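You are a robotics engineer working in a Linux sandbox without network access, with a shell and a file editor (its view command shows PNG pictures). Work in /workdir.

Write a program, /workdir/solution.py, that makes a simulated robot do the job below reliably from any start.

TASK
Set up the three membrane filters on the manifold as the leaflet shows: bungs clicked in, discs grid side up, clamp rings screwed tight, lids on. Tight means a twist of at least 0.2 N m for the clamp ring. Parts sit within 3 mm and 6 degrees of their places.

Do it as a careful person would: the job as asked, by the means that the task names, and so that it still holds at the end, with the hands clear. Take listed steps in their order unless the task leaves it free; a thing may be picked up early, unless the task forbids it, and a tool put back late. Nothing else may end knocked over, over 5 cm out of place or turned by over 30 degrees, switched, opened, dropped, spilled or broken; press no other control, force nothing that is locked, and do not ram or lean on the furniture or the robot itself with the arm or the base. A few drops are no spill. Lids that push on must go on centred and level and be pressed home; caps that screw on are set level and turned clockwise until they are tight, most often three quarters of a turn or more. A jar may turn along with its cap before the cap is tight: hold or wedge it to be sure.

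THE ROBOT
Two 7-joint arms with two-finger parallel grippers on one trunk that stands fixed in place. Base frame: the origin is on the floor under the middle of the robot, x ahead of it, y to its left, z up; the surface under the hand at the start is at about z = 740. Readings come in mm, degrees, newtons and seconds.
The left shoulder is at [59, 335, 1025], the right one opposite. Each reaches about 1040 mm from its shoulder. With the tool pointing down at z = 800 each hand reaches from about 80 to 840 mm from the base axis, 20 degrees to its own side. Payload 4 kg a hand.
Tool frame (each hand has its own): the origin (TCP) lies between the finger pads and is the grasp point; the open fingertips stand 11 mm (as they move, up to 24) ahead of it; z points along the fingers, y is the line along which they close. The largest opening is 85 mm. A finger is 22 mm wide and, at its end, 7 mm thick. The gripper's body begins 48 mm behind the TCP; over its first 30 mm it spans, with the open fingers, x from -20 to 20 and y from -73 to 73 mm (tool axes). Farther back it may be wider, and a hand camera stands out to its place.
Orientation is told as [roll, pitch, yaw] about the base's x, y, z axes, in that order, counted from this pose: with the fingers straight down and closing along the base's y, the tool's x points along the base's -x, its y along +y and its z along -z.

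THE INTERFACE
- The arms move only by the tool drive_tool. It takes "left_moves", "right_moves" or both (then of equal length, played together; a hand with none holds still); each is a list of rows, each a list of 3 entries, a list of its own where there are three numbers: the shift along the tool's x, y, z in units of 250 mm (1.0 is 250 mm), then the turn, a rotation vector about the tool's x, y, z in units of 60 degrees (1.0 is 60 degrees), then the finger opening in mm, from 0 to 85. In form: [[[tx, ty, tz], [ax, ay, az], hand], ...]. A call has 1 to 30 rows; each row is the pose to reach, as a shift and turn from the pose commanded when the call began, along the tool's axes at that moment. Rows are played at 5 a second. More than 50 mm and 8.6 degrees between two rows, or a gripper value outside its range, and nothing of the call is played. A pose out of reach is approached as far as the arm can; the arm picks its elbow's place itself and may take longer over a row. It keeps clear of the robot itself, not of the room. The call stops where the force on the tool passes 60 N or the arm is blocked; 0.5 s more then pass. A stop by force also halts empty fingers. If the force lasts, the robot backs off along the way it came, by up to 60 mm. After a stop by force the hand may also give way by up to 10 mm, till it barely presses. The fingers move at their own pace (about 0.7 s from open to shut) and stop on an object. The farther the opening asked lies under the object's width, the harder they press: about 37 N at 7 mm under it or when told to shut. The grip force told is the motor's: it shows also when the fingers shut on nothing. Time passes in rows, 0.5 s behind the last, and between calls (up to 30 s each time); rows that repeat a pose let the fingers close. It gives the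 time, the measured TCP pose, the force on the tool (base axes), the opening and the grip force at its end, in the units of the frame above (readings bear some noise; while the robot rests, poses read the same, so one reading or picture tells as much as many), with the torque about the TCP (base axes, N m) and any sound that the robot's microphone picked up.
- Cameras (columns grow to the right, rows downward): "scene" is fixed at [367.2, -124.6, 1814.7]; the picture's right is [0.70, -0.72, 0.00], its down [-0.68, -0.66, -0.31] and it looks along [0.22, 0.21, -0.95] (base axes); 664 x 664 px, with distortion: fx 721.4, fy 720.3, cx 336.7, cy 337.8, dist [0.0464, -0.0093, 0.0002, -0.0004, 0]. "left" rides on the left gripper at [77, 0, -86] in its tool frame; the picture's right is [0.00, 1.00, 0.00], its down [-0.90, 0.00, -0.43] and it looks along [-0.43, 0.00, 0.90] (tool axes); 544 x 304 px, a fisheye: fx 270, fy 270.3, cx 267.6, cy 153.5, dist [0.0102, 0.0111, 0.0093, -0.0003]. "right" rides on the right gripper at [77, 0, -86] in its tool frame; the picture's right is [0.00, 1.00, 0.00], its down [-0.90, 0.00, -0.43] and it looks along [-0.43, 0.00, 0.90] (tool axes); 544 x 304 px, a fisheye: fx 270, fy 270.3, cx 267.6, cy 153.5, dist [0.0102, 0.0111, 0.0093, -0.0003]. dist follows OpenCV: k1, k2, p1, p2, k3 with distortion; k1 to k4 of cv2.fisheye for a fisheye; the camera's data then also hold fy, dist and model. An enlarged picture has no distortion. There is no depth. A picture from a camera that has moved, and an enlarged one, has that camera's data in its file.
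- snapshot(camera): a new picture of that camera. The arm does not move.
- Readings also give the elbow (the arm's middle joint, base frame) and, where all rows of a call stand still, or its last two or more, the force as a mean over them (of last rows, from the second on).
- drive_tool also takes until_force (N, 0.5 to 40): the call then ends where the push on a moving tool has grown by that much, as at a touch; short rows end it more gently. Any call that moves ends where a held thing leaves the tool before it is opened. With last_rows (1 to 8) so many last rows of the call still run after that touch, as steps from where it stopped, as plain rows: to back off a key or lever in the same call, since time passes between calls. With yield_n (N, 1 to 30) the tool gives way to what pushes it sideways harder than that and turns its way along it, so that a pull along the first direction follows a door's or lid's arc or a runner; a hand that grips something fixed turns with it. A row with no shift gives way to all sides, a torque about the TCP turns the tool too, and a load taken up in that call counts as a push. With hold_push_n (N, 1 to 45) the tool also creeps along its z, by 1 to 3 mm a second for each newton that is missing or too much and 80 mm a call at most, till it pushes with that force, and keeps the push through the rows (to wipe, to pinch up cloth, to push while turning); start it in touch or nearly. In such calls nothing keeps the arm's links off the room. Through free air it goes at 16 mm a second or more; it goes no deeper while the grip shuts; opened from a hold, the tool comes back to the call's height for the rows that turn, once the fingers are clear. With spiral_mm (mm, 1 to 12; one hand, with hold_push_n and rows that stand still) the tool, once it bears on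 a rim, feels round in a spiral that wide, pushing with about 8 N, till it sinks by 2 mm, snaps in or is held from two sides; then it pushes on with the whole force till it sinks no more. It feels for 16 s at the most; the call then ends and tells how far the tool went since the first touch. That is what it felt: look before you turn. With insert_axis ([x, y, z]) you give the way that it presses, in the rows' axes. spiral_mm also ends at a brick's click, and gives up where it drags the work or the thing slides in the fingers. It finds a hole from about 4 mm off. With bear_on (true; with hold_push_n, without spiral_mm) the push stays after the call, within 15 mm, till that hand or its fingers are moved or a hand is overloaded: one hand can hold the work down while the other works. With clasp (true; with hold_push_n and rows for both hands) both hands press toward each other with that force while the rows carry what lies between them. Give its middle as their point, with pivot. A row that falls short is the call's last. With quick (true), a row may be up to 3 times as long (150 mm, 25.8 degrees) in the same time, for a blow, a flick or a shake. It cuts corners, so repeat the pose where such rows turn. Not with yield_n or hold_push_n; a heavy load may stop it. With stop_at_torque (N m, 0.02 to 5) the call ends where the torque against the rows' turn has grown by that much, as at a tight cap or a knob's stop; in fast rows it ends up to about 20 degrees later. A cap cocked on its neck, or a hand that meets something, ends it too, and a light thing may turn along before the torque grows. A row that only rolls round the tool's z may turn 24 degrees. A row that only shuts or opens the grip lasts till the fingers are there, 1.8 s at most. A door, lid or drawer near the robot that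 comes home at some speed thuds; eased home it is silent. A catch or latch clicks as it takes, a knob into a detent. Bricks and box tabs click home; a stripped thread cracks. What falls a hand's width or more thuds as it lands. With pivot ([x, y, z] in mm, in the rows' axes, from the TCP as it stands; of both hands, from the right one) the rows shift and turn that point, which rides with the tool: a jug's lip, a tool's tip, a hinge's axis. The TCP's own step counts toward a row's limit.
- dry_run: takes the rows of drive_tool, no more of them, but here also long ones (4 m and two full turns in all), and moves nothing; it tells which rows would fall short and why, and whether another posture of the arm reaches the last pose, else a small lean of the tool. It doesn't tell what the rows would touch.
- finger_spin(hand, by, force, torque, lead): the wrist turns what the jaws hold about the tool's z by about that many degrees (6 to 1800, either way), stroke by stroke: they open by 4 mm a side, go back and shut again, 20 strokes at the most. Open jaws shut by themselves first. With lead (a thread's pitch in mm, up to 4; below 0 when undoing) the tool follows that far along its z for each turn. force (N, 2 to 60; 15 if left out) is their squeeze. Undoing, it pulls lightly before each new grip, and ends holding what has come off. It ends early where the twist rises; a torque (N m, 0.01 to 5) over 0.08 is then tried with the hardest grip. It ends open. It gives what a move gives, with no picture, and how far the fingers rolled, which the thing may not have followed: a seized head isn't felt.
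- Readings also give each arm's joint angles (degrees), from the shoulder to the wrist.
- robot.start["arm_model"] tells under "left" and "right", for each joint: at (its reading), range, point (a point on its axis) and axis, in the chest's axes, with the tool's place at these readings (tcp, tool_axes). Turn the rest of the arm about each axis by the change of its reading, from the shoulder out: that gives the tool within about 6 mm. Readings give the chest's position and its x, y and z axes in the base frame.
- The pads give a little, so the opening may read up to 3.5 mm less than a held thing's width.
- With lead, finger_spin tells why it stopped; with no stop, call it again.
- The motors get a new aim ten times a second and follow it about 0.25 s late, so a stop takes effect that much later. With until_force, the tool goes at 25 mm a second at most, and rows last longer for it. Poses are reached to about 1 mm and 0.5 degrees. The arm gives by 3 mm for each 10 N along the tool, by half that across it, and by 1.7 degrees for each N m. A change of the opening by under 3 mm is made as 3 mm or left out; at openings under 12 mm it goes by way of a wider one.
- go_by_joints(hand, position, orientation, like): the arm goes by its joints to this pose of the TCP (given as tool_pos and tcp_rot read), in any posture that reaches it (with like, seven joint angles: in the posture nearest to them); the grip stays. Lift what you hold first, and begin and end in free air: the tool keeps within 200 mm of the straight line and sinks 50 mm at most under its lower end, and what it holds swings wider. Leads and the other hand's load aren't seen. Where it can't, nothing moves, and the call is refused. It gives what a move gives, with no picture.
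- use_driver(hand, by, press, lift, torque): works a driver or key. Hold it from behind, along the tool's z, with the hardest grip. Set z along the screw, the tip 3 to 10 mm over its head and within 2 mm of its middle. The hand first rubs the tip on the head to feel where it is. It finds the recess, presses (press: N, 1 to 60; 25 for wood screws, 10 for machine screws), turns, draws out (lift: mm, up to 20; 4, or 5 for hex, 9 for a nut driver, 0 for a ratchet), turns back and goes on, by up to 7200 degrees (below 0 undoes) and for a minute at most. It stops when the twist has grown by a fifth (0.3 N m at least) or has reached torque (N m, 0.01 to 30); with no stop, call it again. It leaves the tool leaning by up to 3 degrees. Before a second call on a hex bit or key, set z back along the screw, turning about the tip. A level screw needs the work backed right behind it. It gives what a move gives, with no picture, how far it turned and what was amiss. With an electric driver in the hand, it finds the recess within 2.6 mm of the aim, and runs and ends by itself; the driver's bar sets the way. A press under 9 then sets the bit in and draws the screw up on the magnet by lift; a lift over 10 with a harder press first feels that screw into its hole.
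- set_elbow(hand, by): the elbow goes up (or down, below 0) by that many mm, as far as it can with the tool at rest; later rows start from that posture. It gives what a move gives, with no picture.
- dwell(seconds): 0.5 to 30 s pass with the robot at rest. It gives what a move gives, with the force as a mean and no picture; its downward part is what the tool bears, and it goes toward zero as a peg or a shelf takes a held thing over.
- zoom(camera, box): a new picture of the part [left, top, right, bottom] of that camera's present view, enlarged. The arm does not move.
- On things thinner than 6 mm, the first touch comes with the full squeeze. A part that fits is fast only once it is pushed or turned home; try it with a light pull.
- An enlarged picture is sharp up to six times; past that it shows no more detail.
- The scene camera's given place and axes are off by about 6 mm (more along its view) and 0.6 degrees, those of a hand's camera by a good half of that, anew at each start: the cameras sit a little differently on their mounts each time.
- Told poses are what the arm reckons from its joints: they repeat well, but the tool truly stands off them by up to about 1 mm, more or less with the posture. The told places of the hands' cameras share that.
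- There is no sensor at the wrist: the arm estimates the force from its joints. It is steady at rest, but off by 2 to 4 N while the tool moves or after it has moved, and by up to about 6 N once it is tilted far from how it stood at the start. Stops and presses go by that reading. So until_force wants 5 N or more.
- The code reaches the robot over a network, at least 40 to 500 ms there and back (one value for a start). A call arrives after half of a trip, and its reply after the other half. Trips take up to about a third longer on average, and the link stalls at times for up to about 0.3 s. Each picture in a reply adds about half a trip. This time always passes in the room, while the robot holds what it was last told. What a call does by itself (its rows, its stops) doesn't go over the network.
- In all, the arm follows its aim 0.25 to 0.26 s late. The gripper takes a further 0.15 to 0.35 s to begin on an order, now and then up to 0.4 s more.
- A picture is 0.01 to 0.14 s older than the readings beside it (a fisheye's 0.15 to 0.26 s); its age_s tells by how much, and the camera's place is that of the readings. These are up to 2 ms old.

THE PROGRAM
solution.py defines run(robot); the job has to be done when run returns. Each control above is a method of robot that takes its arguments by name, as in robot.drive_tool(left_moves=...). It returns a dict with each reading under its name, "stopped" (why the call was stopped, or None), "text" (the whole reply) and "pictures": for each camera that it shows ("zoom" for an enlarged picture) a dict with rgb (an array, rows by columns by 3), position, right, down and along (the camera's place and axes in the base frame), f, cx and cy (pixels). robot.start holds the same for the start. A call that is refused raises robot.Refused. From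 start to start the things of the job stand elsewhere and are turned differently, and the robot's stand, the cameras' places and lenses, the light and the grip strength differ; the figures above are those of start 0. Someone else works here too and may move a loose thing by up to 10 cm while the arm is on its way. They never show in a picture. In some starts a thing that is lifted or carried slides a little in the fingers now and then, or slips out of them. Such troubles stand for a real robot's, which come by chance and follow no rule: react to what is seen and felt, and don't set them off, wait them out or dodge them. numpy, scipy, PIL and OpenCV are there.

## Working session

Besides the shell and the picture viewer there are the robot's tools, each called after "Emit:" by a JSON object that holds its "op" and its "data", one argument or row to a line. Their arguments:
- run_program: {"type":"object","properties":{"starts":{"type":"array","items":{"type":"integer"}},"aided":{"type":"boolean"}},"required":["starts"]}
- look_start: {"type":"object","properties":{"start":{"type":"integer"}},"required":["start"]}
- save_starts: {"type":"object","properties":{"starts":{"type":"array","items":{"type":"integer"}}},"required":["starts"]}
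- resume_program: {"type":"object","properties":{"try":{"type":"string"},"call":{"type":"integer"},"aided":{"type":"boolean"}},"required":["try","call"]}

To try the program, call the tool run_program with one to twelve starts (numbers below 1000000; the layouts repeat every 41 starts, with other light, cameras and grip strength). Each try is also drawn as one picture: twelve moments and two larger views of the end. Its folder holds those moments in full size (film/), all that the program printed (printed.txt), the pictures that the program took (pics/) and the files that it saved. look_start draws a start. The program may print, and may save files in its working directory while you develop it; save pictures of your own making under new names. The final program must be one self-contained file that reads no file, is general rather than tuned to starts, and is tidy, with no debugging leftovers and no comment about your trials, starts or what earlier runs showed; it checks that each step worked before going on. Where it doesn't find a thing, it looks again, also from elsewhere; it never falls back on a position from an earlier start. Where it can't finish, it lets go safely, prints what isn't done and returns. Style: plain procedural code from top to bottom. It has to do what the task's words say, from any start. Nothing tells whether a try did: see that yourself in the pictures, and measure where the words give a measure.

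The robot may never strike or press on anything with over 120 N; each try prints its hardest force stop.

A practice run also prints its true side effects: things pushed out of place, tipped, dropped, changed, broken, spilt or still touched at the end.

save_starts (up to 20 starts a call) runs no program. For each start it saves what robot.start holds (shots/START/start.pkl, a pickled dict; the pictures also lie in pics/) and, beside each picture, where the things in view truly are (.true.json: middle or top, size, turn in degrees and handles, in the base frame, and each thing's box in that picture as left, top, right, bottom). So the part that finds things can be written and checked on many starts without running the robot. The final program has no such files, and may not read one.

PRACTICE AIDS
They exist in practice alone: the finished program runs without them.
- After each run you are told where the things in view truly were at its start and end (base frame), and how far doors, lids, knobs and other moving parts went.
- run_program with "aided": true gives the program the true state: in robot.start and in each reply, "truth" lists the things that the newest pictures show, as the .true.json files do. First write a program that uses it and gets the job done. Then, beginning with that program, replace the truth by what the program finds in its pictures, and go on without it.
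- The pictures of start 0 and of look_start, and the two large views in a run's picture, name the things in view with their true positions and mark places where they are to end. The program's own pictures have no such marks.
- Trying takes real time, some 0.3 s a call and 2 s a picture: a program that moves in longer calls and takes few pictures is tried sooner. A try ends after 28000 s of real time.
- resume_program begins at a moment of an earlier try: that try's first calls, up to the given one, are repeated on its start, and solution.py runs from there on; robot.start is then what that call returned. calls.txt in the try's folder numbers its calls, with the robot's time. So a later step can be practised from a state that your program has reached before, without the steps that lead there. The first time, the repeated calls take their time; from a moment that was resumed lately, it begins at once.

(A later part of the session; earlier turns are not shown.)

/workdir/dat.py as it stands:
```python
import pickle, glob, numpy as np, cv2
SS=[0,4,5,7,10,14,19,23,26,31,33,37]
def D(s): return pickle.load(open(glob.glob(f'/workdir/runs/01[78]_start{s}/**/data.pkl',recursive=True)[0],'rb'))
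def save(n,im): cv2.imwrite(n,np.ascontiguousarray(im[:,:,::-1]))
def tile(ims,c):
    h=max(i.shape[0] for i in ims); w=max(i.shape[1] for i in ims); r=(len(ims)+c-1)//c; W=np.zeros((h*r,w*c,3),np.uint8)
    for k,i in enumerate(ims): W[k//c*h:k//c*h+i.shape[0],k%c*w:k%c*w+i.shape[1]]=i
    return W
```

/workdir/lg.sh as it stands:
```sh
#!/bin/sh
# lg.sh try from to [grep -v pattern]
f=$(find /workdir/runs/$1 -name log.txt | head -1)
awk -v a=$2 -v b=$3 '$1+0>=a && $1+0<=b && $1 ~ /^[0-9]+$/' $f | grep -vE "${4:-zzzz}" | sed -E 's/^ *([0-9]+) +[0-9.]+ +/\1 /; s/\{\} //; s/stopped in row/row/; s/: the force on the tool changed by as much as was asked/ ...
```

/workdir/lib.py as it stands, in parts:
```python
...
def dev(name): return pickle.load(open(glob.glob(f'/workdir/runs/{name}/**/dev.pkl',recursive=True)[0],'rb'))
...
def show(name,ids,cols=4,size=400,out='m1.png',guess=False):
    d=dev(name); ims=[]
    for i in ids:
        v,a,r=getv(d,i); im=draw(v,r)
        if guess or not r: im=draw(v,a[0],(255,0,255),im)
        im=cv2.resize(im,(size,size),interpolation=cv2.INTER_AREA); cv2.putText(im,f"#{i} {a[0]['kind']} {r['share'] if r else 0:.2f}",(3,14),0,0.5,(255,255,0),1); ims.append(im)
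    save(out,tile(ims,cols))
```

```bash
cd /workdir; ./lg.sh 021_start26 340 345; ./lg.sh 021_start26 362 402 'travel|\. d . .* 0\.[0-9] $' | head -70;  ./lg.sh 021_start26 418 442 'travel|\. [dg] . .* 0\.[0-9] $' | head -40
```

```text
340 . d l [335.5,292.7,855.0] [0.3,-14.3,-179.9] F [0.2,2.3,-0.5] op 37.6 15.9 
340 < pick_up = (left,0)
340 > deliver left stack[482.2 70.2 0.0]
341 . g l [370.9,267.2,869.2] [0.4,-14.1,175.2] F [-1.8,0.0,-0.8] op 35.6 0.1 heard: thud STOP stopped (left hand): the held thing left the tool; the commanded pose is now the measured one
341 < travel left [31.3 40.5 0.0 75.3 -0.3 78.1 -1.5] = False
341 < deliver = False
341 > put_back left [335.8 292.7 758.0]
342 . d l [370.8,268.5,869.2] [0.3,-14.1,175.3] F [-1.3,0.0,-0.3] op 45.6 0.0 
343 . d l [370.6,268.4,939.6] [0.3,-14.0,175.3] F [-3.1,-1.5,2.0] op 45.6 0.1 
343 < put_back = None
343 < fetch = None
343 > survey 
344 . g r [340.1,-429.9,1120.1] [0.2,0.0,-179.8] F [1.5,-1.3,-0.6] op 85.2 0.0 
344 < travel right [-19.9 -2.3 0.0 95.2 -0.0 87.1 19.9] = True
345 . d l [370.2,268.2,939.2] [0.3,-14.1,175.3] F [-2.5,-1.4,2.4] op 85.2 0.0 
362 . g l [565.3,-190.2,1055.1] [-0.1,32.2,179.8] F [1.6,3.0,0.6] op 85.2 0.0 
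363 < find_manifold list9 = True
363 < find_parts list9 = None 
363 < survey = None
363 > fetch disc stack[484.0 70.0 0.0]
363 > pick_up disc@[265.0 286.0 755.0]^[0.0 0.0] stack[484.0 70.0 0.0]
363 > reach_for disc@[265.0 286.0 755.0]^[0.0 0.0] stack[484.0 70.0 0.0]
363 < plan_grasp disc@[265.0 286.0 755.0]^[0.0 0.0] stack[484.0 70.0 0.0] (left,right) = (right,0,-14,[77.4 51.0 0.0 64.3 14.5 58.9 110.7])
364 . g l [330.1,299.6,1110.0] [-0.2,0.2,179.8] F [0.1,0.1,-0.3] op 85.2 0.1 
365 . d r [340.1,-429.9,1120.1] [0.2,0.0,-179.8] F [0.6,-1.1,-0.6] op 52.4 0.0 
366 . g r [186.5,148.8,1026.7] [6.5,-7.0,-33.8] F [0.3,-0.4,2.0] op 52.4 0.1 
367 . g r [264.5,285.8,890.4] [0.0,-14.1,14.9] F [-0.2,-1.1,1.1] op 52.4 0.0 
368 . d r [264.5,286.1,854.8] [0.0,-14.1,14.9] F [2.0,-2.6,0.8] op 52.0 0.2 
369 . d r [264.6,286.1,854.8] [0.0,-14.1,14.9] F [2.0,-2.7,1.1] op 52.4 0.0 
370 < locate disc@[265.0 286.0 755.0]^[0.0 0.0] 14 1 = disc@[264.4 284.7 754.2]^[-0.4 -0.1] sh0.62 #68
370 < locate disc@[265.0 286.0 755.0]^[0.0 0.0] 14 18 [1.0 0.0 -0.0 -0.0 1.0 0.0] = disc@[264.6 284.7 753.8]^[-0.9 -0.0] sh0.64 #69
370 < locate disc@[264.4 284.7 755.0]^[0.0 0.0] 3 0.50 = disc@[263.9 284.6 754.9]^[0.0 -0.0] sh0.59 #70
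370 < shows_grid disc@[263.9 284.6 754.9]^[0.0 -0.0] sh0.59 = True
371 . d r [263.2,284.8,791.8] [0.0,-14.1,15.0] F [1.2,-0.6,1.6] op 52.4 0.0 
372 . d r [263.7,284.9,792.3] [0.0,-14.1,14.9] F [1.2,-0.8,1.3] op 52.4 0.0 
373 < locate disc@[263.9 284.6 754.9]^[0.0 -0.0] sh0.59 6 1 = disc@[264.8 284.7 754.5]^[-0.1 0.1] sh0.56 #71
373 < locate disc@[263.9 284.6 754.9]^[0.0 -0.0] sh0.59 6 18 [1.0 0.0 -0.0 0.0 1.0 0.0] = disc@[265.0 284.8 754.3]^[-0.4 0.2] sh0.56 #72
373 < locate disc@[264.8 284.7 755.0]^[0.0 0.0] 3 0.50 = disc@[264.5 284.7 754.9]^[0.1 0.0] sh0.51 #73
373 < shows_grid disc@[264.5 284.7 754.9]^[0.1 0.0] sh0.51 = True
374 . d r [263.7,284.8,792.3] [0.0,-14.1,14.9] F [1.4,-0.7,1.3] op 52.4 0.1 
374 < reach_for = (right,0,-14)
375 . d r [264.7,284.4,784.2] [0.0,-14.1,14.9] F [0.9,-1.4,1.4] op 52.4 0.1 
376 . d r [264.5,284.5,780.2] [0.0,-14.1,14.9] F [1.5,-0.4,0.5] op 52.4 0.1 
376 < feel_along right [264.4 284.7 780.2] [-0.0 -0.0 -1.0] (4,0) 8 = -0.01
377 . d r [264.5,284.4,780.5] [0.0,-14.1,14.9] F [1.6,-0.3,0.7] op 37.6 15.2 
377 < close_on right disc@[264.5 284.7 754.9]^[0.1 0.0] sh0.51 0 = True
378 . d r [264.5,284.9,855.9] [0.1,-13.7,15.0] F [0.7,-2.8,-0.2] op 37.6 15.9 
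378 < pick_up = (right,0)
378 > deliver right stack[484.0 70.0 0.0]
379 . d r [264.1,285.1,855.0] [0.0,-13.7,15.0] F [0.9,-2.3,-0.2] op 37.6 15.4 
380 < locate disc@[264.3 284.9 830.3]^[0.5 0.0] 5 4 = disc@[264.3 284.9 829.3]^[0.1 0.4] sh0.69 #74
380 < locate disc@[264.3 284.9 830.3]^[0.5 0.0] 14 30 ([-0.3 1.0 0.0]) = disc@[264.3 284.9 829.3]^[0.0 0.4] sh0.69 #75
380 < measure_load right = 0.43
381 . d r [264.2,285.0,855.2] [0.0,-13.7,15.0] F [0.6,-1.8,-0.1] op 37.6 15.6 
382 < locate disc@[264.3 284.9 829.3]^[0.1 0.4] 5 4 = disc@[264.6 284.8 829.4]^[-0.1 0.4] sh0.68 #76
382 < locate disc@[264.3 284.9 829.3]^[0.1 0.4] 14 30 ([-0.3 1.0 0.0]) = disc@[264.6 284.8 829.4]^[-0.1 0.4] sh0.68 #77
382 < measure_load right = 0.40
383 . d r [263.8,284.7,854.9] [-0.1,-13.9,15.0] F [-0.7,-2.0,-0.4] op 37.6 15.5 
384 < locate disc@[264.6 284.8 829.4]^[-0.1 0.4] 5 4 = disc@[264.8 284.5 829.6]^[-0.3 0.3] sh0.69 #78
384 < locate disc@[264.6 284.8 829.4]^[-0.1 0.4] 14 30 ([-0.3 1.0 -0.0]) = disc@[264.8 284.5 829.6]^[-0.3 0.3] sh0.69 #79
384 < measure_load right = 0.45
385 . d r [264.1,284.8,854.8] [0.0,-13.9,14.9] F [0.6,-0.9,0.2] op 37.6 16.1 
386 < locate disc@[264.8 284.5 829.6]^[-0.3 0.3] 5 4 = disc@[264.3 284.7 829.2]^[-0.2 0.3] sh0.69 #80
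386 < locate disc@[264.8 284.5 829.6]^[-0.3 0.3] 14 30 ([-0.3 1.0 0.0]) = disc@[264.3 284.7 829.2]^[-0.2 0.3] sh0.69 #81
386 < measure_load right = 0.41
387 . d r [264.2,284.7,854.9] [0.0,-13.9,14.9] F [0.4,-1.1,-0.5] op 37.6 16.1 
388 < locate disc@[264.3 284.7 829.2]^[-0.2 0.3] 5 4 = disc@[264.5 284.8 829.2]^[-0.3 0.3] sh0.69 #82
388 < locate disc@[264.3 284.7 829.2]^[-0.2 0.3] 14 30 ([-0.3 1.0 0.0]) = disc@[264.4 284.8 829.2]^[-0.3 0.3] sh0.69 #83
388 < measure_load right = 0.43
389 . d r [264.3,284.7,855.0] [0.0,-13.9,14.9] F [0.1,-0.7,-0.7] op 37.6 15.9 
390 < locate disc@[264.5 284.8 829.2]^[-0.3 0.3] 5 4 = disc@[264.5 284.6 829.3]^[-0.2 0.3] sh0.67 #84
390 < locate disc@[264.5 284.8 829.2]^[-0.3 0.3] 14 30 ([-0.3 1.0 0.0]) = disc@[264.5 284.6 829.3]^[-0.2 0.2] sh0.67 #85
390 < measure_load right = 0.34
391 . d r [264.4,284.7,855.2] [0.0,-13.9,14.9] F [-0.5,-0.6,-0.3] op 37.6 15.8 
392 < locate disc@[264.5 284.6 829.3]^[-0.2 0.3] 5 4 = disc@[264.5 284.6 829.5]^[-0.2 0.4] sh0.67 #86
392 < locate disc@[264.5 284.6 829.3]^[-0.2 0.3] 14 30 ([-0.3 1.0 0.0]) = disc@[264.5 284.6 829.5]^[-0.1 0.4] sh0.67 #87
392 < measure_load right = 0.40
393 . d r [264.5,284.6,855.3] [0.0,-13.9,14.9] F [-0.4,-1.0,-0.7] op 37.6 15.4 
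394 < locate disc@[264.5 284.6 829.5]^[-0.2 0.4] 5 4 = disc@[264.7 284.5 829.6]^[-0.2 0.3] sh0.69 #88
394 < locate disc@[264.5 284.6 829.5]^[-0.2 0.4] 14 30 ([-0.3 1.0 0.0]) = disc@[264.7 284.5 829.6]^[-0.2 0.3] sh0.69 #89
394 < measure_load right = 0.36
394 < deliver = False
394 > put_back right [264.5 284.7 757.9]
395 . g r [264.2,284.8,856.0] [0.4,-13.8,13.5] F [0.6,-1.6,-0.8] op 37.6 15.8 
396 . d r [264.3,285.0,805.5] [0.3,-13.6,13.5] F [-1.0,-1.3,0.9] op 37.6 15.5 
420 . g l [624.8,-145.5,1089.8] [0.0,32.0,179.9] F [-0.9,3.1,-0.4] op 85.2 0.0 
421 < find_manifold list9 = True
421 < find_parts list9 = None 
421 < survey = None
421 > fetch disc stack[484.0 70.0 0.0]
421 > pick_up disc@[367.0 289.0 740.0]^[0.0 0.0] stack[484.0 70.0 0.0]
421 > reach_for disc@[367.0 289.0 740.0]^[0.0 0.0] stack[484.0 70.0 0.0]
421 < plan_grasp disc@[367.0 289.0 740.0]^[0.0 0.0] stack[484.0 70.0 0.0] (left,right) = (left,0,-14,[6.0 26.6 0.0 114.9 -1.8 52.5 -4.7])
422 . g r [340.0,-429.9,1120.3] [0.1,0.0,-179.8] F [-0.2,-0.8,-0.7] op 48.4 0.0 
423 . d l [624.9,-145.1,1089.9] [0.1,32.0,179.9] F [-0.9,3.1,-0.4] op 52.4 0.0 
424 . g l [367.3,288.5,889.6] [-0.1,-13.9,-179.8] F [-0.3,0.5,-0.2] op 52.4 0.1 
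425 . d l [367.5,288.2,854.9] [-0.1,-14.1,-179.8] F [-1.4,1.2,0.9] op 52.4 0.1 
426 . d l [367.4,288.2,854.9] [-0.1,-13.9,-179.8] F [-1.4,1.2,1.0] op 52.4 0.0 
427 < locate disc@[367.0 289.0 740.0]^[0.0 0.0] 14 1 = disc@[368.0 284.0 744.8]^[0.2 -0.0] sh0.53 #90
427 < locate disc@[367.0 289.0 740.0]^[0.0 0.0] 14 18 [1.0 0.0 -0.0 -0.0 1.0 0.0] = disc@[367.9 284.0 744.7]^[0.4 -0.1] sh0.54 #91
427 < shows_grid disc@[368.0 284.0 744.8]^[0.2 -0.0] sh0.53 = False
427 < plan_grasp disc@[368.0 284.0 750.8]^[-0.2 0.0]v stack[484.0 70.0 0.0] (left,right) = (left,1,-14,[9.6 26.9 0.0 114.4 1.6 52.9 4.3])
428 . g r [340.1,-429.9,1120.3] [0.1,0.0,-179.8] F [0.6,-0.7,-0.1] op 48.4 0.1 
429 . g l [368.5,283.6,854.7] [0.0,-14.0,165.1] F [-1.7,1.9,-0.3] op 52.4 0.0 
430 . d l [368.5,283.5,854.8] [0.0,-14.0,165.1] F [-1.8,1.9,-0.1] op 52.4 0.1 
431 < locate disc@[368.0 284.0 750.8]^[-0.2 0.0]v 14 1 = disc@[368.1 283.9 751.6]^[-0.2 -0.0]v sh0.75 #92
431 < locate disc@[368.0 284.0 750.8]^[-0.2 0.0]v 14 18 [-1.0 0.0 0.0 0.0 1.0 0.0] = disc@[368.1 283.9 751.6]^[-0.3 -0.1]v sh0.75 #93
431 < shows_grid disc@[368.1 283.9 751.6]^[-0.2 -0.0]v sh0.75 = False
432 . d l [368.3,283.8,781.7] [0.0,-14.4,165.1] F [-0.6,1.4,0.3] op 52.4 0.0 
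433 . d l [368.5,283.8,782.6] [0.0,-14.2,165.1] F [-1.5,1.9,1.0] op 52.4 0.1 
434 < locate disc@[368.1 283.9 751.6]^[-0.2 -0.0]v sh0.75 6 1 = disc@[367.9 284.0 751.7]^[-0.4 0.0]v sh0.74 #94
434 < locate disc@[368.1 283.9 751.6]^[-0.2 -0.0]v sh0.75 6 18 [-1.0 0.0 0.0 -0.0 1.0 -0.0] = disc@[367.8 284.0 751.7]^[-0.5 0.1]v sh0.73 #95
434 < shows_grid disc@[367.9 284.0 751.7]^[-0.4 0.0]v sh0.74 = False
435 . d l [368.5,283.8,782.6] [0.0,-14.2,165.1] F [-1.4,1.8,1.0] op 52.4 0.0 
435 < reach_for = (left,1,-14)
436 . d l [367.8,283.5,775.3] [0.0,-14.2,165.1] F [0.3,0.2,-0.1] op 52.4 0.1 
437 . d l [367.9,284.5,771.1] [0.0,-14.3,165.1] F [-1.7,0.0,0.9] op 52.4 0.1 
437 < feel_along left [368.1 283.9 771.4] [-0.0 -0.0 -1.0] (4,0) 8 = -0.35
438 . d l [368.9,283.6,773.7] [-0.1,-14.5,165.2] F [-2.0,0.3,10.7] op 36.8 33.3 
438 < close_on left disc@[367.9 284.0 751.7]^[-0.4 0.0]v sh0.74 1 = True
439 . d l [368.1,283.7,795.4] [0.0,-14.5,165.2] F [-1.9,0.0,1.8] op 36.0 0.1 STOP row 3 (left hand): the held thing left the tool; the commanded pose is now the measured one
439 < pick_up = (left,1)
439 > put_back left [367.9 284.0 748.7]
440 . d l [368.3,283.7,795.2] [0.0,-14.5,165.2] F [-1.4,0.3,1.0] op 46.0 0.1 
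441 . d l [367.9,284.0,865.4] [0.1,-14.4,165.2] F [-0.4,0.8,1.1] op 46.0 0.0 
```

```bash
cd /workdir; python -c "
from lib import *
show('021_start26',[90,92,94],3,400)
d=dev('021_start26'); S=d['S'][2][0]
save('m2.png',tile([v['rgb'] for v in S[:2]],2))
"; ./lg.sh 021_start0 780 790;  ./lg.sh 021_start19 945 958; ./lg.sh 021_start4 511 514
```

```text
780 . d r [766.5,-91.8,880.2] [-1.5,18.5,-119.8] F [-15.4,6.4,10.4] op 57.4 36.7 
781 . d r [766.4,-91.8,880.2] [-1.5,18.4,-119.8] F [-13.9,6.0,10.1] op 57.4 36.1 
781 < squeeze right 50 19 = True
782 . d r [764.1,-87.2,879.6] [0.1,16.9,161.1] F [-18.0,10.4,11.8] op 57.4 35.9 
782 < twist right stack[766.2 -88.5 0.0] = 0.20
783 . d r [764.0,-86.8,879.6] [0.5,17.1,161.3] F [-1.0,-0.1,1.5] op 66.5 0.1 
783 < twist right stack[766.2 -88.5 0.0] = 0.19
784 . d r [771.4,-92.9,874.8] [-1.2,18.5,-120.1] F [-7.3,9.4,6.7] op 68.0 7.1 
785 . d r [768.1,-88.9,877.1] [-1.7,18.9,-119.5] F [-13.7,10.1,10.2] op 57.8 35.6 
786 . d r [767.9,-88.7,877.1] [-1.4,18.7,-119.6] F [-10.5,11.0,9.7] op 57.8 36.7 
786 < squeeze right 50 19 = True
786 REFUSED drive_tool row 1 steps farther than a row can; nothing moved
786 < travel left [6.1 -5.7 0.0 100.1 0.0 85.6 -6.1] = False
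787 . g r [693.4,-209.4,799.1] [-11.7,2.1,-132.6] F [2.4,0.9,10.7] op 51.3 5.0 STOP stopped (right hand): the held thing left the tool; the commanded pose is now the measured one
787 < travel right [-19.9 -2.3 0.0 95.1 -0.0 87.1 19.9] = False
787 REFUSED go_by_joints it found no way there; nothing moved
787 REFUSED go_by_joints it found no way there; nothing moved
787 REFUSED go_by_joints it found no way there; nothing moved
788 . g l [762.4,-108.2,822.6] [2.1,72.6,172.9] F [-6.0,5.4,-4.3] op 39.1 35.9 
788 < travel left [6.1 -5.7 0.0 100.1 0.0 85.6 -6.1] = False
945 . d r [656.1,-10.7,877.5] [-0.1,-0.2,-152.0] F [0.7,-0.3,0.1] op 66.6 0.1 
945 < twist right stack[657.1 -11.1 0.0] = 0.20
946 . d r [657.7,-11.2,877.7] [-0.1,0.1,-24.0] F [-0.6,-1.6,-1.0] op 66.6 0.0 
947 . d r [657.6,-10.7,878.2] [0.1,0.1,-24.1] F [-0.7,-1.2,-0.8] op 57.1 25.0 
947 < squeeze right 53 19 = True
948 . d r [656.0,-10.6,877.4] [-0.1,-0.3,-152.2] F [-2.3,-0.9,0.1] op 57.1 24.8 
948 < twist right stack[657.1 -11.1 0.0] = 0.23
949 . d r [657.4,-11.4,877.5] [-0.1,0.2,-152.2] F [0.1,-1.0,0.0] op 66.3 0.1 
949 < twist right stack[657.1 -11.1 0.0] = 0.21
950 . d r [657.5,-10.5,878.1] [0.1,0.2,-23.8] F [-2.1,-0.6,-1.2] op 66.3 0.0 
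951 . d r [657.4,-10.4,878.1] [0.1,0.2,-23.9] F [-2.7,0.8,0.4] op 58.8 31.8 
951 < squeeze right 53 19 = True
952 . d r [657.2,-9.9,877.8] [-0.2,0.0,-150.9] F [-1.8,1.1,1.5] op 58.8 33.4 
952 < twist right stack[657.1 -11.1 0.0] = 0.89
953 . d r [657.5,-11.0,876.5] [-0.2,0.0,-151.9] F [-1.0,0.1,-1.8] op 66.6 0.1 
953 < twist right stack[657.1 -11.1 0.0] = 0.20
954 . d r [656.7,-11.4,877.2] [-0.1,0.3,-23.9] F [0.3,-0.4,-1.3] op 66.6 0.1 
955 . d r [657.5,-10.8,878.9] [0.2,0.0,-24.0] F [-1.5,-0.8,1.2] op 58.5 31.2 
955 < squeeze right 53 19 = True
956 . d r [658.8,-12.4,882.6] [0.0,-0.2,-41.8] F [1.0,-0.4,0.4] op 52.4 0.1 STOP row 3 (right hand): the held thing left the tool; the commanded pose is now the measured one
956 < twist right stack[657.1 -11.1 0.0] = 0.28
957 . d r [658.8,-12.4,882.4] [0.0,-0.2,-41.9] F [0.8,-0.3,-0.7] op 66.3 0.2 
957 < twist right stack[657.1 -11.1 0.0] = 0.26
957 < turn_ring = False
958 . d r [658.9,-12.4,966.5] [-0.1,-0.2,-41.8] F [-0.6,-0.5,-1.2] op 66.3 0.0 
511 < locate ring@[566.8 212.7 850.0]^[0.0 0.0] 4 2 () = ring@[566.6 212.6 849.6]^[-0.2 -0.1] sh0.48 #108
511 < sits_right = True
511 < add_part = True
511 > screw_ring stack[566.8 212.7 0.0]
511 < plan_screwing stack[566.8 212.7 0.0] = (left,list17,[12.9 32.4 0.0 77.9 0.0 69.7 15.1],[78.4 82.2 0.0 48.2 81.7 87.4 -130.4],[554.3 216.1 826.0])
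512 . d l [566.6,212.6,959.2] [0.2,0.4,135.0] F [-1.2,0.2,-0.4] op 66.0 0.1 
513 . d r [340.0,-429.7,1120.1] [-0.2,0.1,-179.7] F [-0.4,-0.2,0.8] op 56.3 0.0 
514 . g l [329.8,299.7,1109.9] [-0.2,-0.1,-180.0] F [-1.3,1.2,-0.1] op 66.0 0.0 
514 < travel left [6.1 -5.7 0.0 100.1 0.0 85.6 -6.1] = True
514 < travel right [78.4 82.2 0.0 48.2 81.7 87.4 -130.4] = False
514 < screw_ring = False
514 > screw_ring stack[566.8 212.7 0.0]
514 < plan_screwing stack[566.8 212.7 0.0] = (left,list17,[12.9 32.4 0.0 77.9 0.0 69.7 15.1],[78.4 82.2 0.0 48.2 81.7 87.4 -130.4],[554.3 216.1 826.0])
514 < travel right [78.4 82.2 0.0 48.2 81.7 87.4 -130.4] = False
514 < screw_ring = False
514 > screw_ring stack[566.8 212.7 0.0]
514 < plan_screwing stack[566.8 212.7 0.0] = (left,list17,[12.9 32.4 0.0 77.9 0.0 69.7 15.1],[78.4 82.2 0.0 48.2 81.7 87.4 -130.4],[554.3 216.1 826.0])
514 < travel right [78.4 82.2 0.0 48.2 81.7 87.4 -130.4] = False
514 < screw_ring = False
514 > add_part ring stack[558.2 118.5 0.0]
514 > fetch ring stack[558.2 118.5 0.0]
514 > pick_up ring@[376.0 -89.0 740.0]^[0.0 0.0] stack[558.2 118.5 0.0]
514 > reach_for ring@[376.0 -89.0 740.0]^[0.0 0.0] stack[558.2 118.5 0.0]
514 < plan_grasp ring@[376.0 -89.0 740.0]^[0.0 0.0] stack[558.2 118.5 0.0] (left,right) = (left,0,0,[52.9 40.3 0.0 86.2 0.0 53.5 7.1])
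```

View /workdir/m1.png

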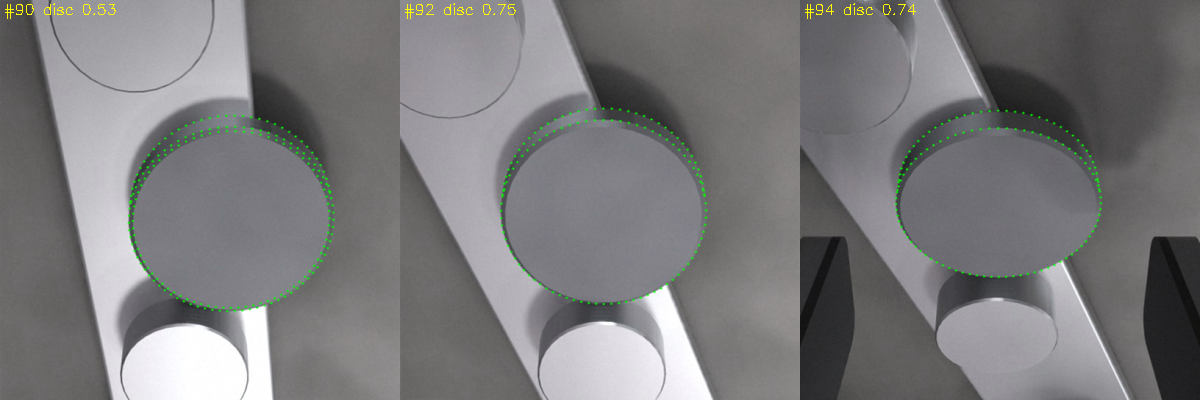

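View /workdir/m2.png

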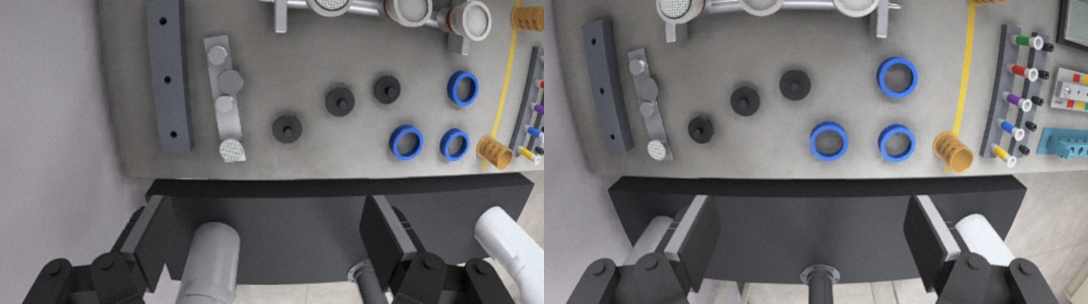

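```bash
cd /workdir; ./lg.sh 021_start0 712 780 'squeeze|twist' | cut -c1-150 | head -80
```

```text
712 < locate ring@[765.8 -86.7 850.0]^[0.0 0.0] 4 2 () = ring@[765.1 -87.5 849.4]^[0.2 -0.1] sh0.49 #113
712 < sits_right = True
712 < add_part = True
712 > screw_ring stack[765.8 -86.7 0.0]
712 < plan_screwing stack[765.8 -86.7 0.0] = (right,list11,[13.6 59.9 0.0 26.5 -13.1 81.3 46.9],[52.6 70.4 0.0 85.7 -57.9 -68.2 20.3],[752.8 -86.7 826
713 . d r [764.4,-87.3,963.3] [0.3,24.6,-149.7] F [0.3,0.8,0.5] op 66.5 0.1 
714 . d l [329.7,300.0,1110.0] [0.0,-0.1,179.9] F [0.8,-1.4,0.1] op 55.9 0.0 
715 . g r [339.7,-430.0,1119.6] [-0.1,0.0,179.9] F [0.9,0.2,1.2] op 66.1 0.0 
715 < travel right [-19.9 -2.3 0.0 95.1 -0.0 87.1 19.9] = True
716 . g l [683.8,-86.9,835.9] [1.1,81.7,-179.0] F [-0.5,-1.2,-0.6] op 55.9 0.2 
716 < travel left [52.6 70.4 0.0 85.7 -57.9 -68.2 20.3] = True
717 . g r [766.3,-86.3,962.0] [0.0,17.9,-119.9] F [-0.4,1.1,0.6] op 66.1 0.0 
717 < travel right [13.6 59.9 0.0 26.5 -13.1 81.3 46.9] = True
718 . d r [766.2,-86.4,961.9] [0.0,17.9,-120.0] F [-0.4,1.1,0.4] op 66.5 0.2 
719 < locate funnel@[765.8 -86.7 854.0]^[0.0 0.0] 8 0.50 = funnel@[766.3 -88.6 853.9]^[-0.1 0.1] sh0.69 #114
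719 < measure_stack right funnel stack[766.2 -88.5 0.0] = True
720 . d l [708.8,-88.8,832.1] [-1.4,82.1,178.5] F [-1.2,1.6,0.0] op 55.9 0.0 
721 . d l [753.0,-88.1,826.1] [-1.4,82.1,178.4] F [-2.4,-0.3,-0.9] op 55.9 0.1 
721 < feel_along left [753.2 -88.5 826.0] [1.0 0.0 -0.1] (45,0) 8 = 0.22
722 . d l [753.4,-87.5,826.3] [-1.0,82.1,179.0] F [-2.6,2.1,-0.9] op 39.5 21.4 
723 . d l [753.3,-87.6,826.3] [-0.8,82.1,179.5] F [-2.6,2.1,-0.9] op 39.5 35.9 
724 . d r [766.5,-87.4,947.8] [0.1,18.0,-120.0] F [-0.8,1.3,2.5] op 66.5 0.1 
725 . d r [766.4,-87.7,877.6] [0.0,17.9,-120.0] F [0.9,1.8,1.4] op 66.1 0.1 
725 < feel_along right [766.5 -87.9 876.7] [-0.0 -0.0 -1.0] (1) 8 = 0.89
725 > turn_ring right list11 stack[766.2 -88.5 0.0]
726 . d r [766.4,-87.7,878.0] [-0.1,17.9,-120.0] F [-0.8,2.6,1.5] op 58.9 21.8 
727 . d r [766.1,-87.6,877.1] [-0.1,18.0,160.0] F [-2.6,1.8,1.6] op 58.9 21.5 
728 . d r [766.8,-88.3,877.3] [-0.1,18.0,159.9] F [-0.4,-0.9,-0.5] op 66.5 0.0 
729 . d r [766.3,-88.1,877.5] [-0.2,18.0,-119.8] F [0.9,1.2,-0.9] op 66.5 0.1 
730 . d r [765.9,-88.0,878.3] [-0.2,18.0,-119.9] F [0.7,2.3,0.0] op 58.1 22.5 
731 . d r [765.8,-87.1,877.1] [-0.2,17.9,160.0] F [-5.4,1.2,1.1] op 58.1 21.8 
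732 . d r [765.8,-87.1,877.4] [-0.2,18.0,159.9] F [-0.7,0.4,0.5] op 66.5 0.0 
733 . d r [766.4,-89.6,877.8] [-0.2,18.1,-119.9] F [-0.4,0.9,2.3] op 66.5 0.0 
734 . d r [765.2,-89.4,878.2] [-0.2,18.0,-119.9] F [-2.9,2.9,0.9] op 58.1 21.3 
735 . d r [764.7,-86.9,877.2] [0.0,17.7,160.2] F [-5.6,3.4,1.2] op 58.1 21.6 
736 . d r [764.7,-86.8,877.4] [0.1,17.8,160.3] F [-1.2,1.0,0.6] op 66.5 0.0 
737 . d r [767.0,-91.2,877.4] [0.1,18.0,-119.9] F [1.1,0.8,0.3] op 66.5 0.1 
738 . d r [765.5,-89.6,878.4] [-0.4,18.1,-119.8] F [-1.7,1.0,1.3] op 57.4 17.8 
739 . d r [765.4,-89.5,878.5] [-0.3,18.0,-120.1] F [-2.1,0.7,2.1] op 57.4 35.5 
740 . d r [764.7,-87.0,877.6] [0.0,17.4,160.5] F [-6.1,2.5,2.5] op 57.4 35.9 
741 . d r [764.6,-86.8,877.7] [0.0,17.5,160.5] F [-0.9,-0.2,0.6] op 66.5 0.0 
742 . d r [768.7,-92.0,877.9] [0.1,18.2,-120.2] F [-0.9,1.9,0.8] op 66.5 1.0 
743 . d r [765.6,-90.2,879.8] [-0.8,18.1,-120.2] F [-8.3,2.1,4.1] op 57.8 35.9 
744 . d r [765.7,-90.1,879.8] [-0.8,18.0,-120.0] F [-7.0,2.0,3.1] op 57.8 35.9 
745 . d r [765.0,-86.8,879.0] [-0.1,17.6,160.4] F [-10.2,3.8,4.3] op 57.8 35.6 
746 . d r [764.8,-86.8,879.3] [-0.2,17.7,160.3] F [-1.8,-0.3,0.6] op 66.9 0.1 
747 . d r [769.7,-92.5,876.0] [0.0,18.0,-119.9] F [-2.3,3.8,0.8] op 67.3 0.9 
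748 . d r [765.7,-90.7,878.2] [-1.0,18.1,-119.8] F [-9.4,2.8,5.5] op 57.4 36.1 
749 . d r [765.6,-90.4,878.2] [-0.7,17.9,-119.8] F [-7.0,1.6,5.3] op 57.4 36.2 
750 . d r [764.0,-86.9,877.3] [-0.2,17.1,160.7] F [-10.6,5.0,6.1] op 57.4 36.6 
751 . d r [764.2,-87.3,877.4] [0.0,17.2,160.8] F [-0.4,-0.1,2.0] op 66.5 0.1 
752 . d r [770.0,-92.2,876.1] [0.0,18.4,-120.0] F [-2.1,5.5,1.7] op 66.9 1.9 
753 . d r [766.1,-90.3,877.9] [-0.9,18.1,-119.8] F [-9.6,2.7,5.8] op 56.6 36.3 
754 . d r [766.0,-90.2,877.9] [-0.8,18.2,-119.8] F [-8.6,2.4,5.6] op 56.6 35.7 
755 . d r [764.4,-87.3,877.0] [-0.3,17.1,160.6] F [-10.0,5.9,6.3] op 56.6 36.4 
756 . d r [764.4,-87.6,876.5] [-0.1,17.2,160.7] F [-1.0,0.1,2.4] op 66.5 0.1 
757 . d r [769.7,-91.9,876.7] [-0.2,18.3,-119.7] F [-3.9,4.7,3.3] op 67.3 3.4 
758 . d r [766.8,-89.6,878.5] [-1.0,18.5,-119.9] F [-7.8,4.6,6.0] op 58.5 36.4 
759 . d r [766.3,-88.0,877.9] [0.2,17.5,160.7] F [-11.9,6.3,8.8] op 58.5 36.7 
760 . d r [766.7,-88.3,877.9] [0.5,17.6,160.9] F [-0.6,0.0,2.3] op 66.5 0.0 
761 . d r [769.4,-93.3,877.1] [-0.5,18.5,-119.9] F [-2.7,4.2,3.2] op 67.3 3.0 
762 . d r [765.9,-91.2,878.8] [-1.1,18.3,-119.7] F [-8.2,3.7,6.9] op 58.9 36.3 
763 . d r [765.9,-91.1,878.8] [-1.0,18.1,-119.8] F [-7.2,3.3,6.8] op 58.9 36.4 
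764 . d r [764.7,-87.1,877.8] [0.1,17.4,160.8] F [-12.7,7.2,6.6] op 58.9 36.2 
765 . d r [765.1,-87.7,877.9] [0.2,17.1,160.9] F [-2.0,0.9,1.2] op 66.1 0.0 
766 . d r [769.7,-94.5,878.1] [-0.3,18.3,-120.1] F [-4.4,5.2,4.6] op 66.9 3.8 
767 . d r [765.9,-91.9,879.3] [-1.0,18.2,-119.8] F [-10.8,4.2,7.4] op 57.4 35.8 
768 . d r [765.9,-91.8,879.3] [-0.9,18.1,-119.8] F [-10.2,3.6,7.5] op 57.4 36.2 
769 . d r [763.8,-86.9,878.6] [0.4,17.1,161.0] F [-15.4,8.2,7.7] op 57.4 35.6 
770 . d r [764.5,-87.5,878.4] [0.4,16.8,161.0] F [0.2,0.0,-1.0] op 66.5 0.1 
771 . d r [770.8,-92.3,876.7] [-0.9,18.5,-120.2] F [-5.1,7.3,5.8] op 67.6 5.2 
772 . d r [767.5,-89.2,878.4] [-1.1,18.4,-119.7] F [-8.3,6.8,7.7] op 58.5 36.1 
773 . d r [769.0,-88.6,876.8] [-0.5,17.4,160.5] F [-11.0,9.0,6.5] op 57.4 32.7 
774 . d r [769.2,-89.0,876.5] [-0.3,17.6,160.6] F [-1.4,1.4,1.4] op 66.5 0.0 
775 . d r [768.8,-95.3,876.5] [-0.5,18.3,-119.9] F [-5.4,3.7,4.7] op 67.6 3.7 
776 . d r [765.6,-92.5,877.7] [-1.1,18.3,-119.8] F [-9.1,4.9,6.8] op 58.9 36.4 
777 . d r [763.4,-86.7,876.7] [0.2,17.3,160.8] F [-16.1,9.3,7.8] op 58.9 36.7 
778 . d r [763.8,-87.4,876.9] [0.2,17.1,160.9] F [-0.2,2.0,-0.2] op 66.1 0.0 
779 . d r [771.2,-94.1,878.0] [-1.0,18.5,-119.7] F [-7.7,6.2,6.5] op 67.6 6.4 
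780 . d r [766.5,-91.8,880.2] [-1.5,18.5,-119.8] F [-15.4,6.4,10.4] op 57.4 36.7 
```

```bash
cd /workdir; ./lg.sh 021_start31 514 534 'squeeze|twist' | cut -c1-150;  ./lg.sh 021_start31 590 610 'squeeze' | cut -c1-150; ./lg.sh 021_start4 722 732 'squeeze' | cut -c1-150; for s in 0 4 7 10 5 19 26 31; do echo -n "$s: "; grep -E '< twist|< turn_ring' runs/021_start$s/log.txt | awk '/twist/{if(n++%2==0)a=$NF; else printf "%.2f ", a-$NF} /turn_ring/{printf "%s | ", $NF}'; echo; done
```

```text
514 < locate ring@[720.7 226.3 850.0]^[0.0 0.0] 4 2 () = ring@[720.7 226.4 849.6]^[-0.2 -0.1] sh0.57 #113
514 < sits_right = True
514 < add_part = True
514 > screw_ring stack[720.7 226.3 0.0]
514 < plan_screwing stack[720.7 226.3 0.0] = (left,list17,[8.8 57.6 0.0 28.6 0.0 93.8 3.2],[57.8 71.2 0.0 82.6 -48.8 -63.5 19.6],[708.2 223.0 826.0])
515 . d l [721.3,226.4,961.5] [0.5,12.2,150.6] F [0.2,-0.6,-0.8] op 66.0 0.0 
516 . d r [340.0,-430.0,1120.0] [0.0,-0.1,-179.8] F [0.0,-0.5,1.1] op 56.4 0.0 
517 . g l [329.6,300.1,1110.3] [0.1,0.0,-179.8] F [1.1,-1.3,-0.4] op 66.0 0.1 
517 < travel left [6.1 -5.7 0.0 100.1 0.0 85.6 -6.1] = True
518 . g r [642.1,205.7,946.6] [-0.8,82.1,-165.6] F [3.7,-2.9,4.3] op 56.4 0.0 
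519 . d r [641.3,205.7,835.9] [-0.7,82.1,-165.5] F [2.3,-0.1,2.9] op 56.4 0.0 
519 < travel right [57.8 71.2 0.0 82.6 -48.8 -63.5 19.6] = True
520 . g l [720.8,225.9,960.6] [-0.2,0.0,168.2] F [1.3,-2.0,0.8] op 66.0 0.1 
520 < travel left [8.8 57.6 0.0 28.6 0.0 93.8 3.2] = True
521 . d l [720.4,226.2,961.3] [-0.2,0.0,168.2] F [1.4,-2.3,0.9] op 66.0 0.1 
522 < locate funnel@[720.7 226.3 854.0]^[0.0 0.0] 8 0.50 = funnel@[721.2 227.0 854.0]^[-0.4 -0.1] sh0.63 #114
522 < measure_stack left funnel stack[720.9 226.9 0.0] = True
523 . d r [665.9,212.0,832.4] [-0.7,82.1,-165.6] F [3.9,-1.9,3.5] op 56.4 0.2 
524 . d r [708.3,222.8,825.7] [-0.4,82.0,-165.2] F [2.7,-2.4,4.4] op 56.4 0.0 
524 < feel_along right [708.3 223.5 826.0] [1.0 0.3 -0.1] (45,0) 8 = 0.13
525 . d r [708.5,223.5,826.2] [-0.8,82.1,-165.6] F [3.5,-1.8,3.5] op 39.6 23.4 
526 . d r [708.4,223.5,826.3] [-0.8,82.1,-165.6] F [3.3,-1.6,3.6] op 39.6 46.2 
527 . d l [720.2,227.1,946.9] [-0.2,0.0,168.2] F [-0.1,-1.4,0.3] op 66.0 0.1 
528 . d l [720.9,226.9,877.2] [-0.2,0.0,168.2] F [-0.7,-0.7,0.6] op 66.0 0.0 
528 < feel_along left [720.9 226.9 876.5] [-0.0 -0.0 -1.0] (1) 8 = 0.70
528 > turn_ring left list17 stack[720.9 226.9 0.0]
529 . d l [720.9,226.5,877.7] [0.0,0.0,168.2] F [-0.3,-0.7,0.1] op 58.4 23.2 
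530 . d l [719.5,226.3,877.3] [-0.1,0.1,39.7] F [-3.9,-1.8,1.4] op 58.4 23.7 
531 . d l [719.5,226.3,877.3] [-0.2,0.0,39.6] F [-0.6,-0.8,-0.2] op 66.3 0.1 
532 . d l [722.3,226.6,877.8] [0.0,0.0,168.2] F [0.2,0.1,-0.3] op 66.3 0.1 
533 . d l [722.0,226.3,878.0] [0.2,0.0,168.0] F [-0.1,-1.4,-0.9] op 58.7 27.8 
534 . d l [718.9,225.2,877.2] [0.2,0.3,39.7] F [-6.2,-2.8,4.7] op 58.7 27.7 
590 . d l [727.0,234.5,875.8] [-1.2,1.6,167.3] F [-22.2,-9.3,13.7] op 67.3 4.2 
591 . d l [727.3,229.9,877.1] [-0.3,1.7,167.7] F [-19.8,-11.6,13.0] op 58.4 46.4 
592 . d l [731.0,234.6,876.1] [0.0,1.2,41.2] F [-10.2,-11.3,12.7] op 58.1 45.0 
592 < twist left stack[720.9 226.9 0.0] = 0.12
593 . d l [731.0,234.7,875.9] [0.1,1.2,41.3] F [-1.6,-1.4,0.7] op 66.3 0.0 
593 < twist left stack[720.9 226.9 0.0] = -0.01
594 . d l [723.1,232.2,875.4] [-0.1,0.4,168.9] F [-7.4,-4.1,8.7] op 66.3 0.9 
595 . d l [724.6,228.4,875.2] [0.2,0.5,169.0] F [-1.7,-7.3,8.1] op 58.4 47.0 
596 . d l [721.5,227.6,874.7] [0.0,1.0,41.3] F [-7.7,-9.6,9.5] op 58.1 45.8 
596 < twist left stack[720.9 226.9 0.0] = 0.09
597 . d l [722.1,227.9,874.5] [0.0,1.0,41.4] F [-0.7,-1.1,-0.4] op 66.3 0.1 
597 < twist left stack[720.9 226.9 0.0] = 0.02
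598 . d l [723.3,232.0,873.7] [-0.1,0.0,169.1] F [-3.2,-4.3,3.3] op 66.7 1.4 
599 . d l [723.5,228.1,875.1] [0.1,0.3,169.3] F [-1.9,-8.0,4.1] op 57.8 38.1 
600 . d l [721.2,227.6,874.5] [0.1,0.5,41.3] F [-7.8,-9.2,6.7] op 57.8 36.3 
600 < twist left stack[720.9 226.9 0.0] = 0.10
601 . d l [721.0,228.1,874.5] [0.1,0.2,41.4] F [-0.7,-1.4,1.4] op 66.7 0.1 
601 < twist left stack[720.9 226.9 0.0] = -0.02
602 . d l [723.4,232.6,875.2] [-0.3,-0.1,169.3] F [-1.9,-2.8,2.2] op 67.3 1.6 
602 < turn_ring = False
603 . d l [723.9,234.4,958.5] [-0.5,-0.1,169.2] F [0.2,-1.2,-1.1] op 66.7 0.0 
604 . d r [708.4,223.4,825.8] [-0.7,82.1,-165.6] F [2.4,-0.5,2.8] op 56.1 0.0 
605 . d r [640.8,205.7,836.9] [-1.0,82.1,-165.8] F [4.2,-1.4,6.1] op 56.1 0.0 
606 . d l [723.9,234.0,958.7] [-0.5,-0.1,169.2] F [0.2,-1.3,-0.9] op 66.7 0.0 
607 < locate ring@[720.9 226.9 842.0]^[0.0 0.0] 10 2 = ring@[722.6 227.5 845.0]^[-0.2 0.0] sh0.55 #115
608 . g l [329.3,299.6,1109.5] [0.1,0.2,-179.9] F [-0.9,-0.5,0.5] op 66.7 0.1 
608 < travel left [6.1 -5.7 0.0 100.1 0.0 85.6 -6.1] = True
609 . d r [641.3,205.7,945.6] [-0.6,82.0,-165.5] F [5.3,-1.0,4.6] op 56.1 0.0 
610 . g r [339.6,-429.9,1120.3] [-0.2,0.0,-179.8] F [1.7,1.5,2.0] op 56.1 0.1 
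610 < travel right [-20.0 -2.3 0.0 95.1 0.0 87.1 19.9] = True
610 < screw_ring = False
610 > screw_ring stack[720.9 226.9 0.0]
610 < plan_screwing stack[720.9 226.9 0.0] = (left,list17,[8.8 57.6 0.0 28.6 0.0 93.8 3.2],[57.8 71.2 0.0 82.4 -48.8 -63.4 19.7],[708.3 223.5 826.0])
722 . d l [556.8,22.8,877.9] [1.3,0.5,151.9] F [-7.3,-16.3,5.5] op 57.2 38.8 
723 . d l [556.8,22.8,877.9] [1.3,0.5,151.9] F [-6.5,-15.0,5.4] op 57.2 38.4 
724 . d l [548.2,22.9,876.8] [-0.4,1.9,23.7] F [-21.0,-10.7,8.9] op 57.2 38.3 
724 < twist left stack[549.3 24.5 0.0] = -0.09
725 . d l [548.9,22.8,876.9] [-0.3,1.7,23.8] F [-2.9,-0.5,1.1] op 66.4 0.1 
725 < twist left stack[549.3 24.5 0.0] = 0.02
726 . d l [557.7,27.3,874.4] [0.9,0.0,151.8] F [-8.1,-10.4,2.0] op 67.1 5.5 
727 . d l [556.7,22.8,877.2] [1.4,0.5,151.7] F [-6.4,-16.8,5.1] op 57.6 48.1 
728 . d l [556.8,22.7,877.2] [1.3,0.4,151.8] F [-7.1,-15.5,5.4] op 57.6 47.2 
729 . d l [548.2,22.8,876.4] [-0.3,2.4,23.8] F [-21.7,-12.6,9.2] op 57.6 47.7 
729 < twist left stack[549.3 24.5 0.0] = 0.03
730 . d l [548.9,22.8,876.3] [-0.2,2.4,23.9] F [-2.5,-1.7,1.5] op 66.4 0.0 
730 < twist left stack[549.3 24.5 0.0] = -0.06
731 . d l [557.9,27.8,873.7] [-1.0,1.4,151.9] F [-8.5,-12.6,1.0] op 67.5 6.2 
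731 < turn_ring = False
732 . d l [560.2,36.9,959.1] [-1.7,1.3,152.4] F [-0.2,0.6,2.0] op 66.4 0.0 
0: 0.03 -0.01 0.00 -0.02 0.01 0.00 0.06 0.00 0.00 0.01 0.01 0.06 0.02 0.02 0.03 0.01 1.07 0.95 True | 0.01 0.03 0.03 0.03 0.07 -0.02 0.00 0.05 0.10 -0.03 0.04 -0.03 0.11 -0.01 0.01 -0.04 0.28 1.05 1.09 True | 0.00 0.05 0.06 0.07 0.07 0.06 0.06 -0.08 0.17 0.02 0.07 0.00 0.01 
4: 0.07 0.04 -0.03 0.04 0.10 0.31 0.05 0.02 0.10 0.05 -0.07 0.04 1.13 1.20 True | 0.06 0.03 0.02 0.03 0.11 0.10 0.03 0.00 -0.06 0.06 -0.01 0.07 0.03 0.02 0.05 -0.11 0.09 False | 0.09 0.03 0.05 0.03 0.08 0.04 0.01 0.76 0.50 True | 
7: 0.04 0.02 -0.03 -0.06 0.08 0.12 0.18 0.30 0.06 0.05 0.13 0.10 0.16 0.01 0.09 0.11 -0.04 False | 0.19 0.12 0.03 0.01 0.03 0.61 0.71 True | 0.05 0.27 0.02 0.12 0.06 0.06 0.04 -0.01 0.51 0.76 True | 0.09 0.03 -0.02 0.09 0.11 0.06 0.11 0.03 0.83 0.65 True | 
10: 0.00 0.01 0.04 0.07 -0.03 -0.02 0.02 0.09 0.77 0.69 True | 0.02 0.02 0.01 0.00 0.04 0.05 -0.01 0.03 0.61 0.43 True | 
5: 0.02 0.02 0.00 0.01 0.03 0.02 0.01 0.02 0.51 0.49 True | 0.04 0.04 0.01 0.05 0.06 -0.01 -0.09 0.08 1.01 1.11 True | 
19: 0.03 0.01 0.03 0.02 0.02 0.02 0.01 0.03 0.58 0.60 True | 0.04 0.05 0.02 0.05 0.04 0.01 0.02 0.02 0.91 0.74 True | 0.02 0.01 -0.02 0.03 0.05 0.03 0.04 0.02 0.69 0.02 False | 0.82 0.79 True | 
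26: 0.00 0.05 0.03 0.08 0.03 0.05 0.04 0.13 0.39 0.91 True | 0.18 0.00 0.04 0.05 0.16 0.02 0.01 0.15 0.93 0.16 0.82 0.76 True | 
31: 0.02 0.03 -0.11 0.02 -0.06 -0.02 0.04 0.05 0.02 0.09 0.13 0.04 -0.36 0.11 0.13 0.07 0.12 False | -0.03 0.11 0.07 0.98 1.43 True | 
```

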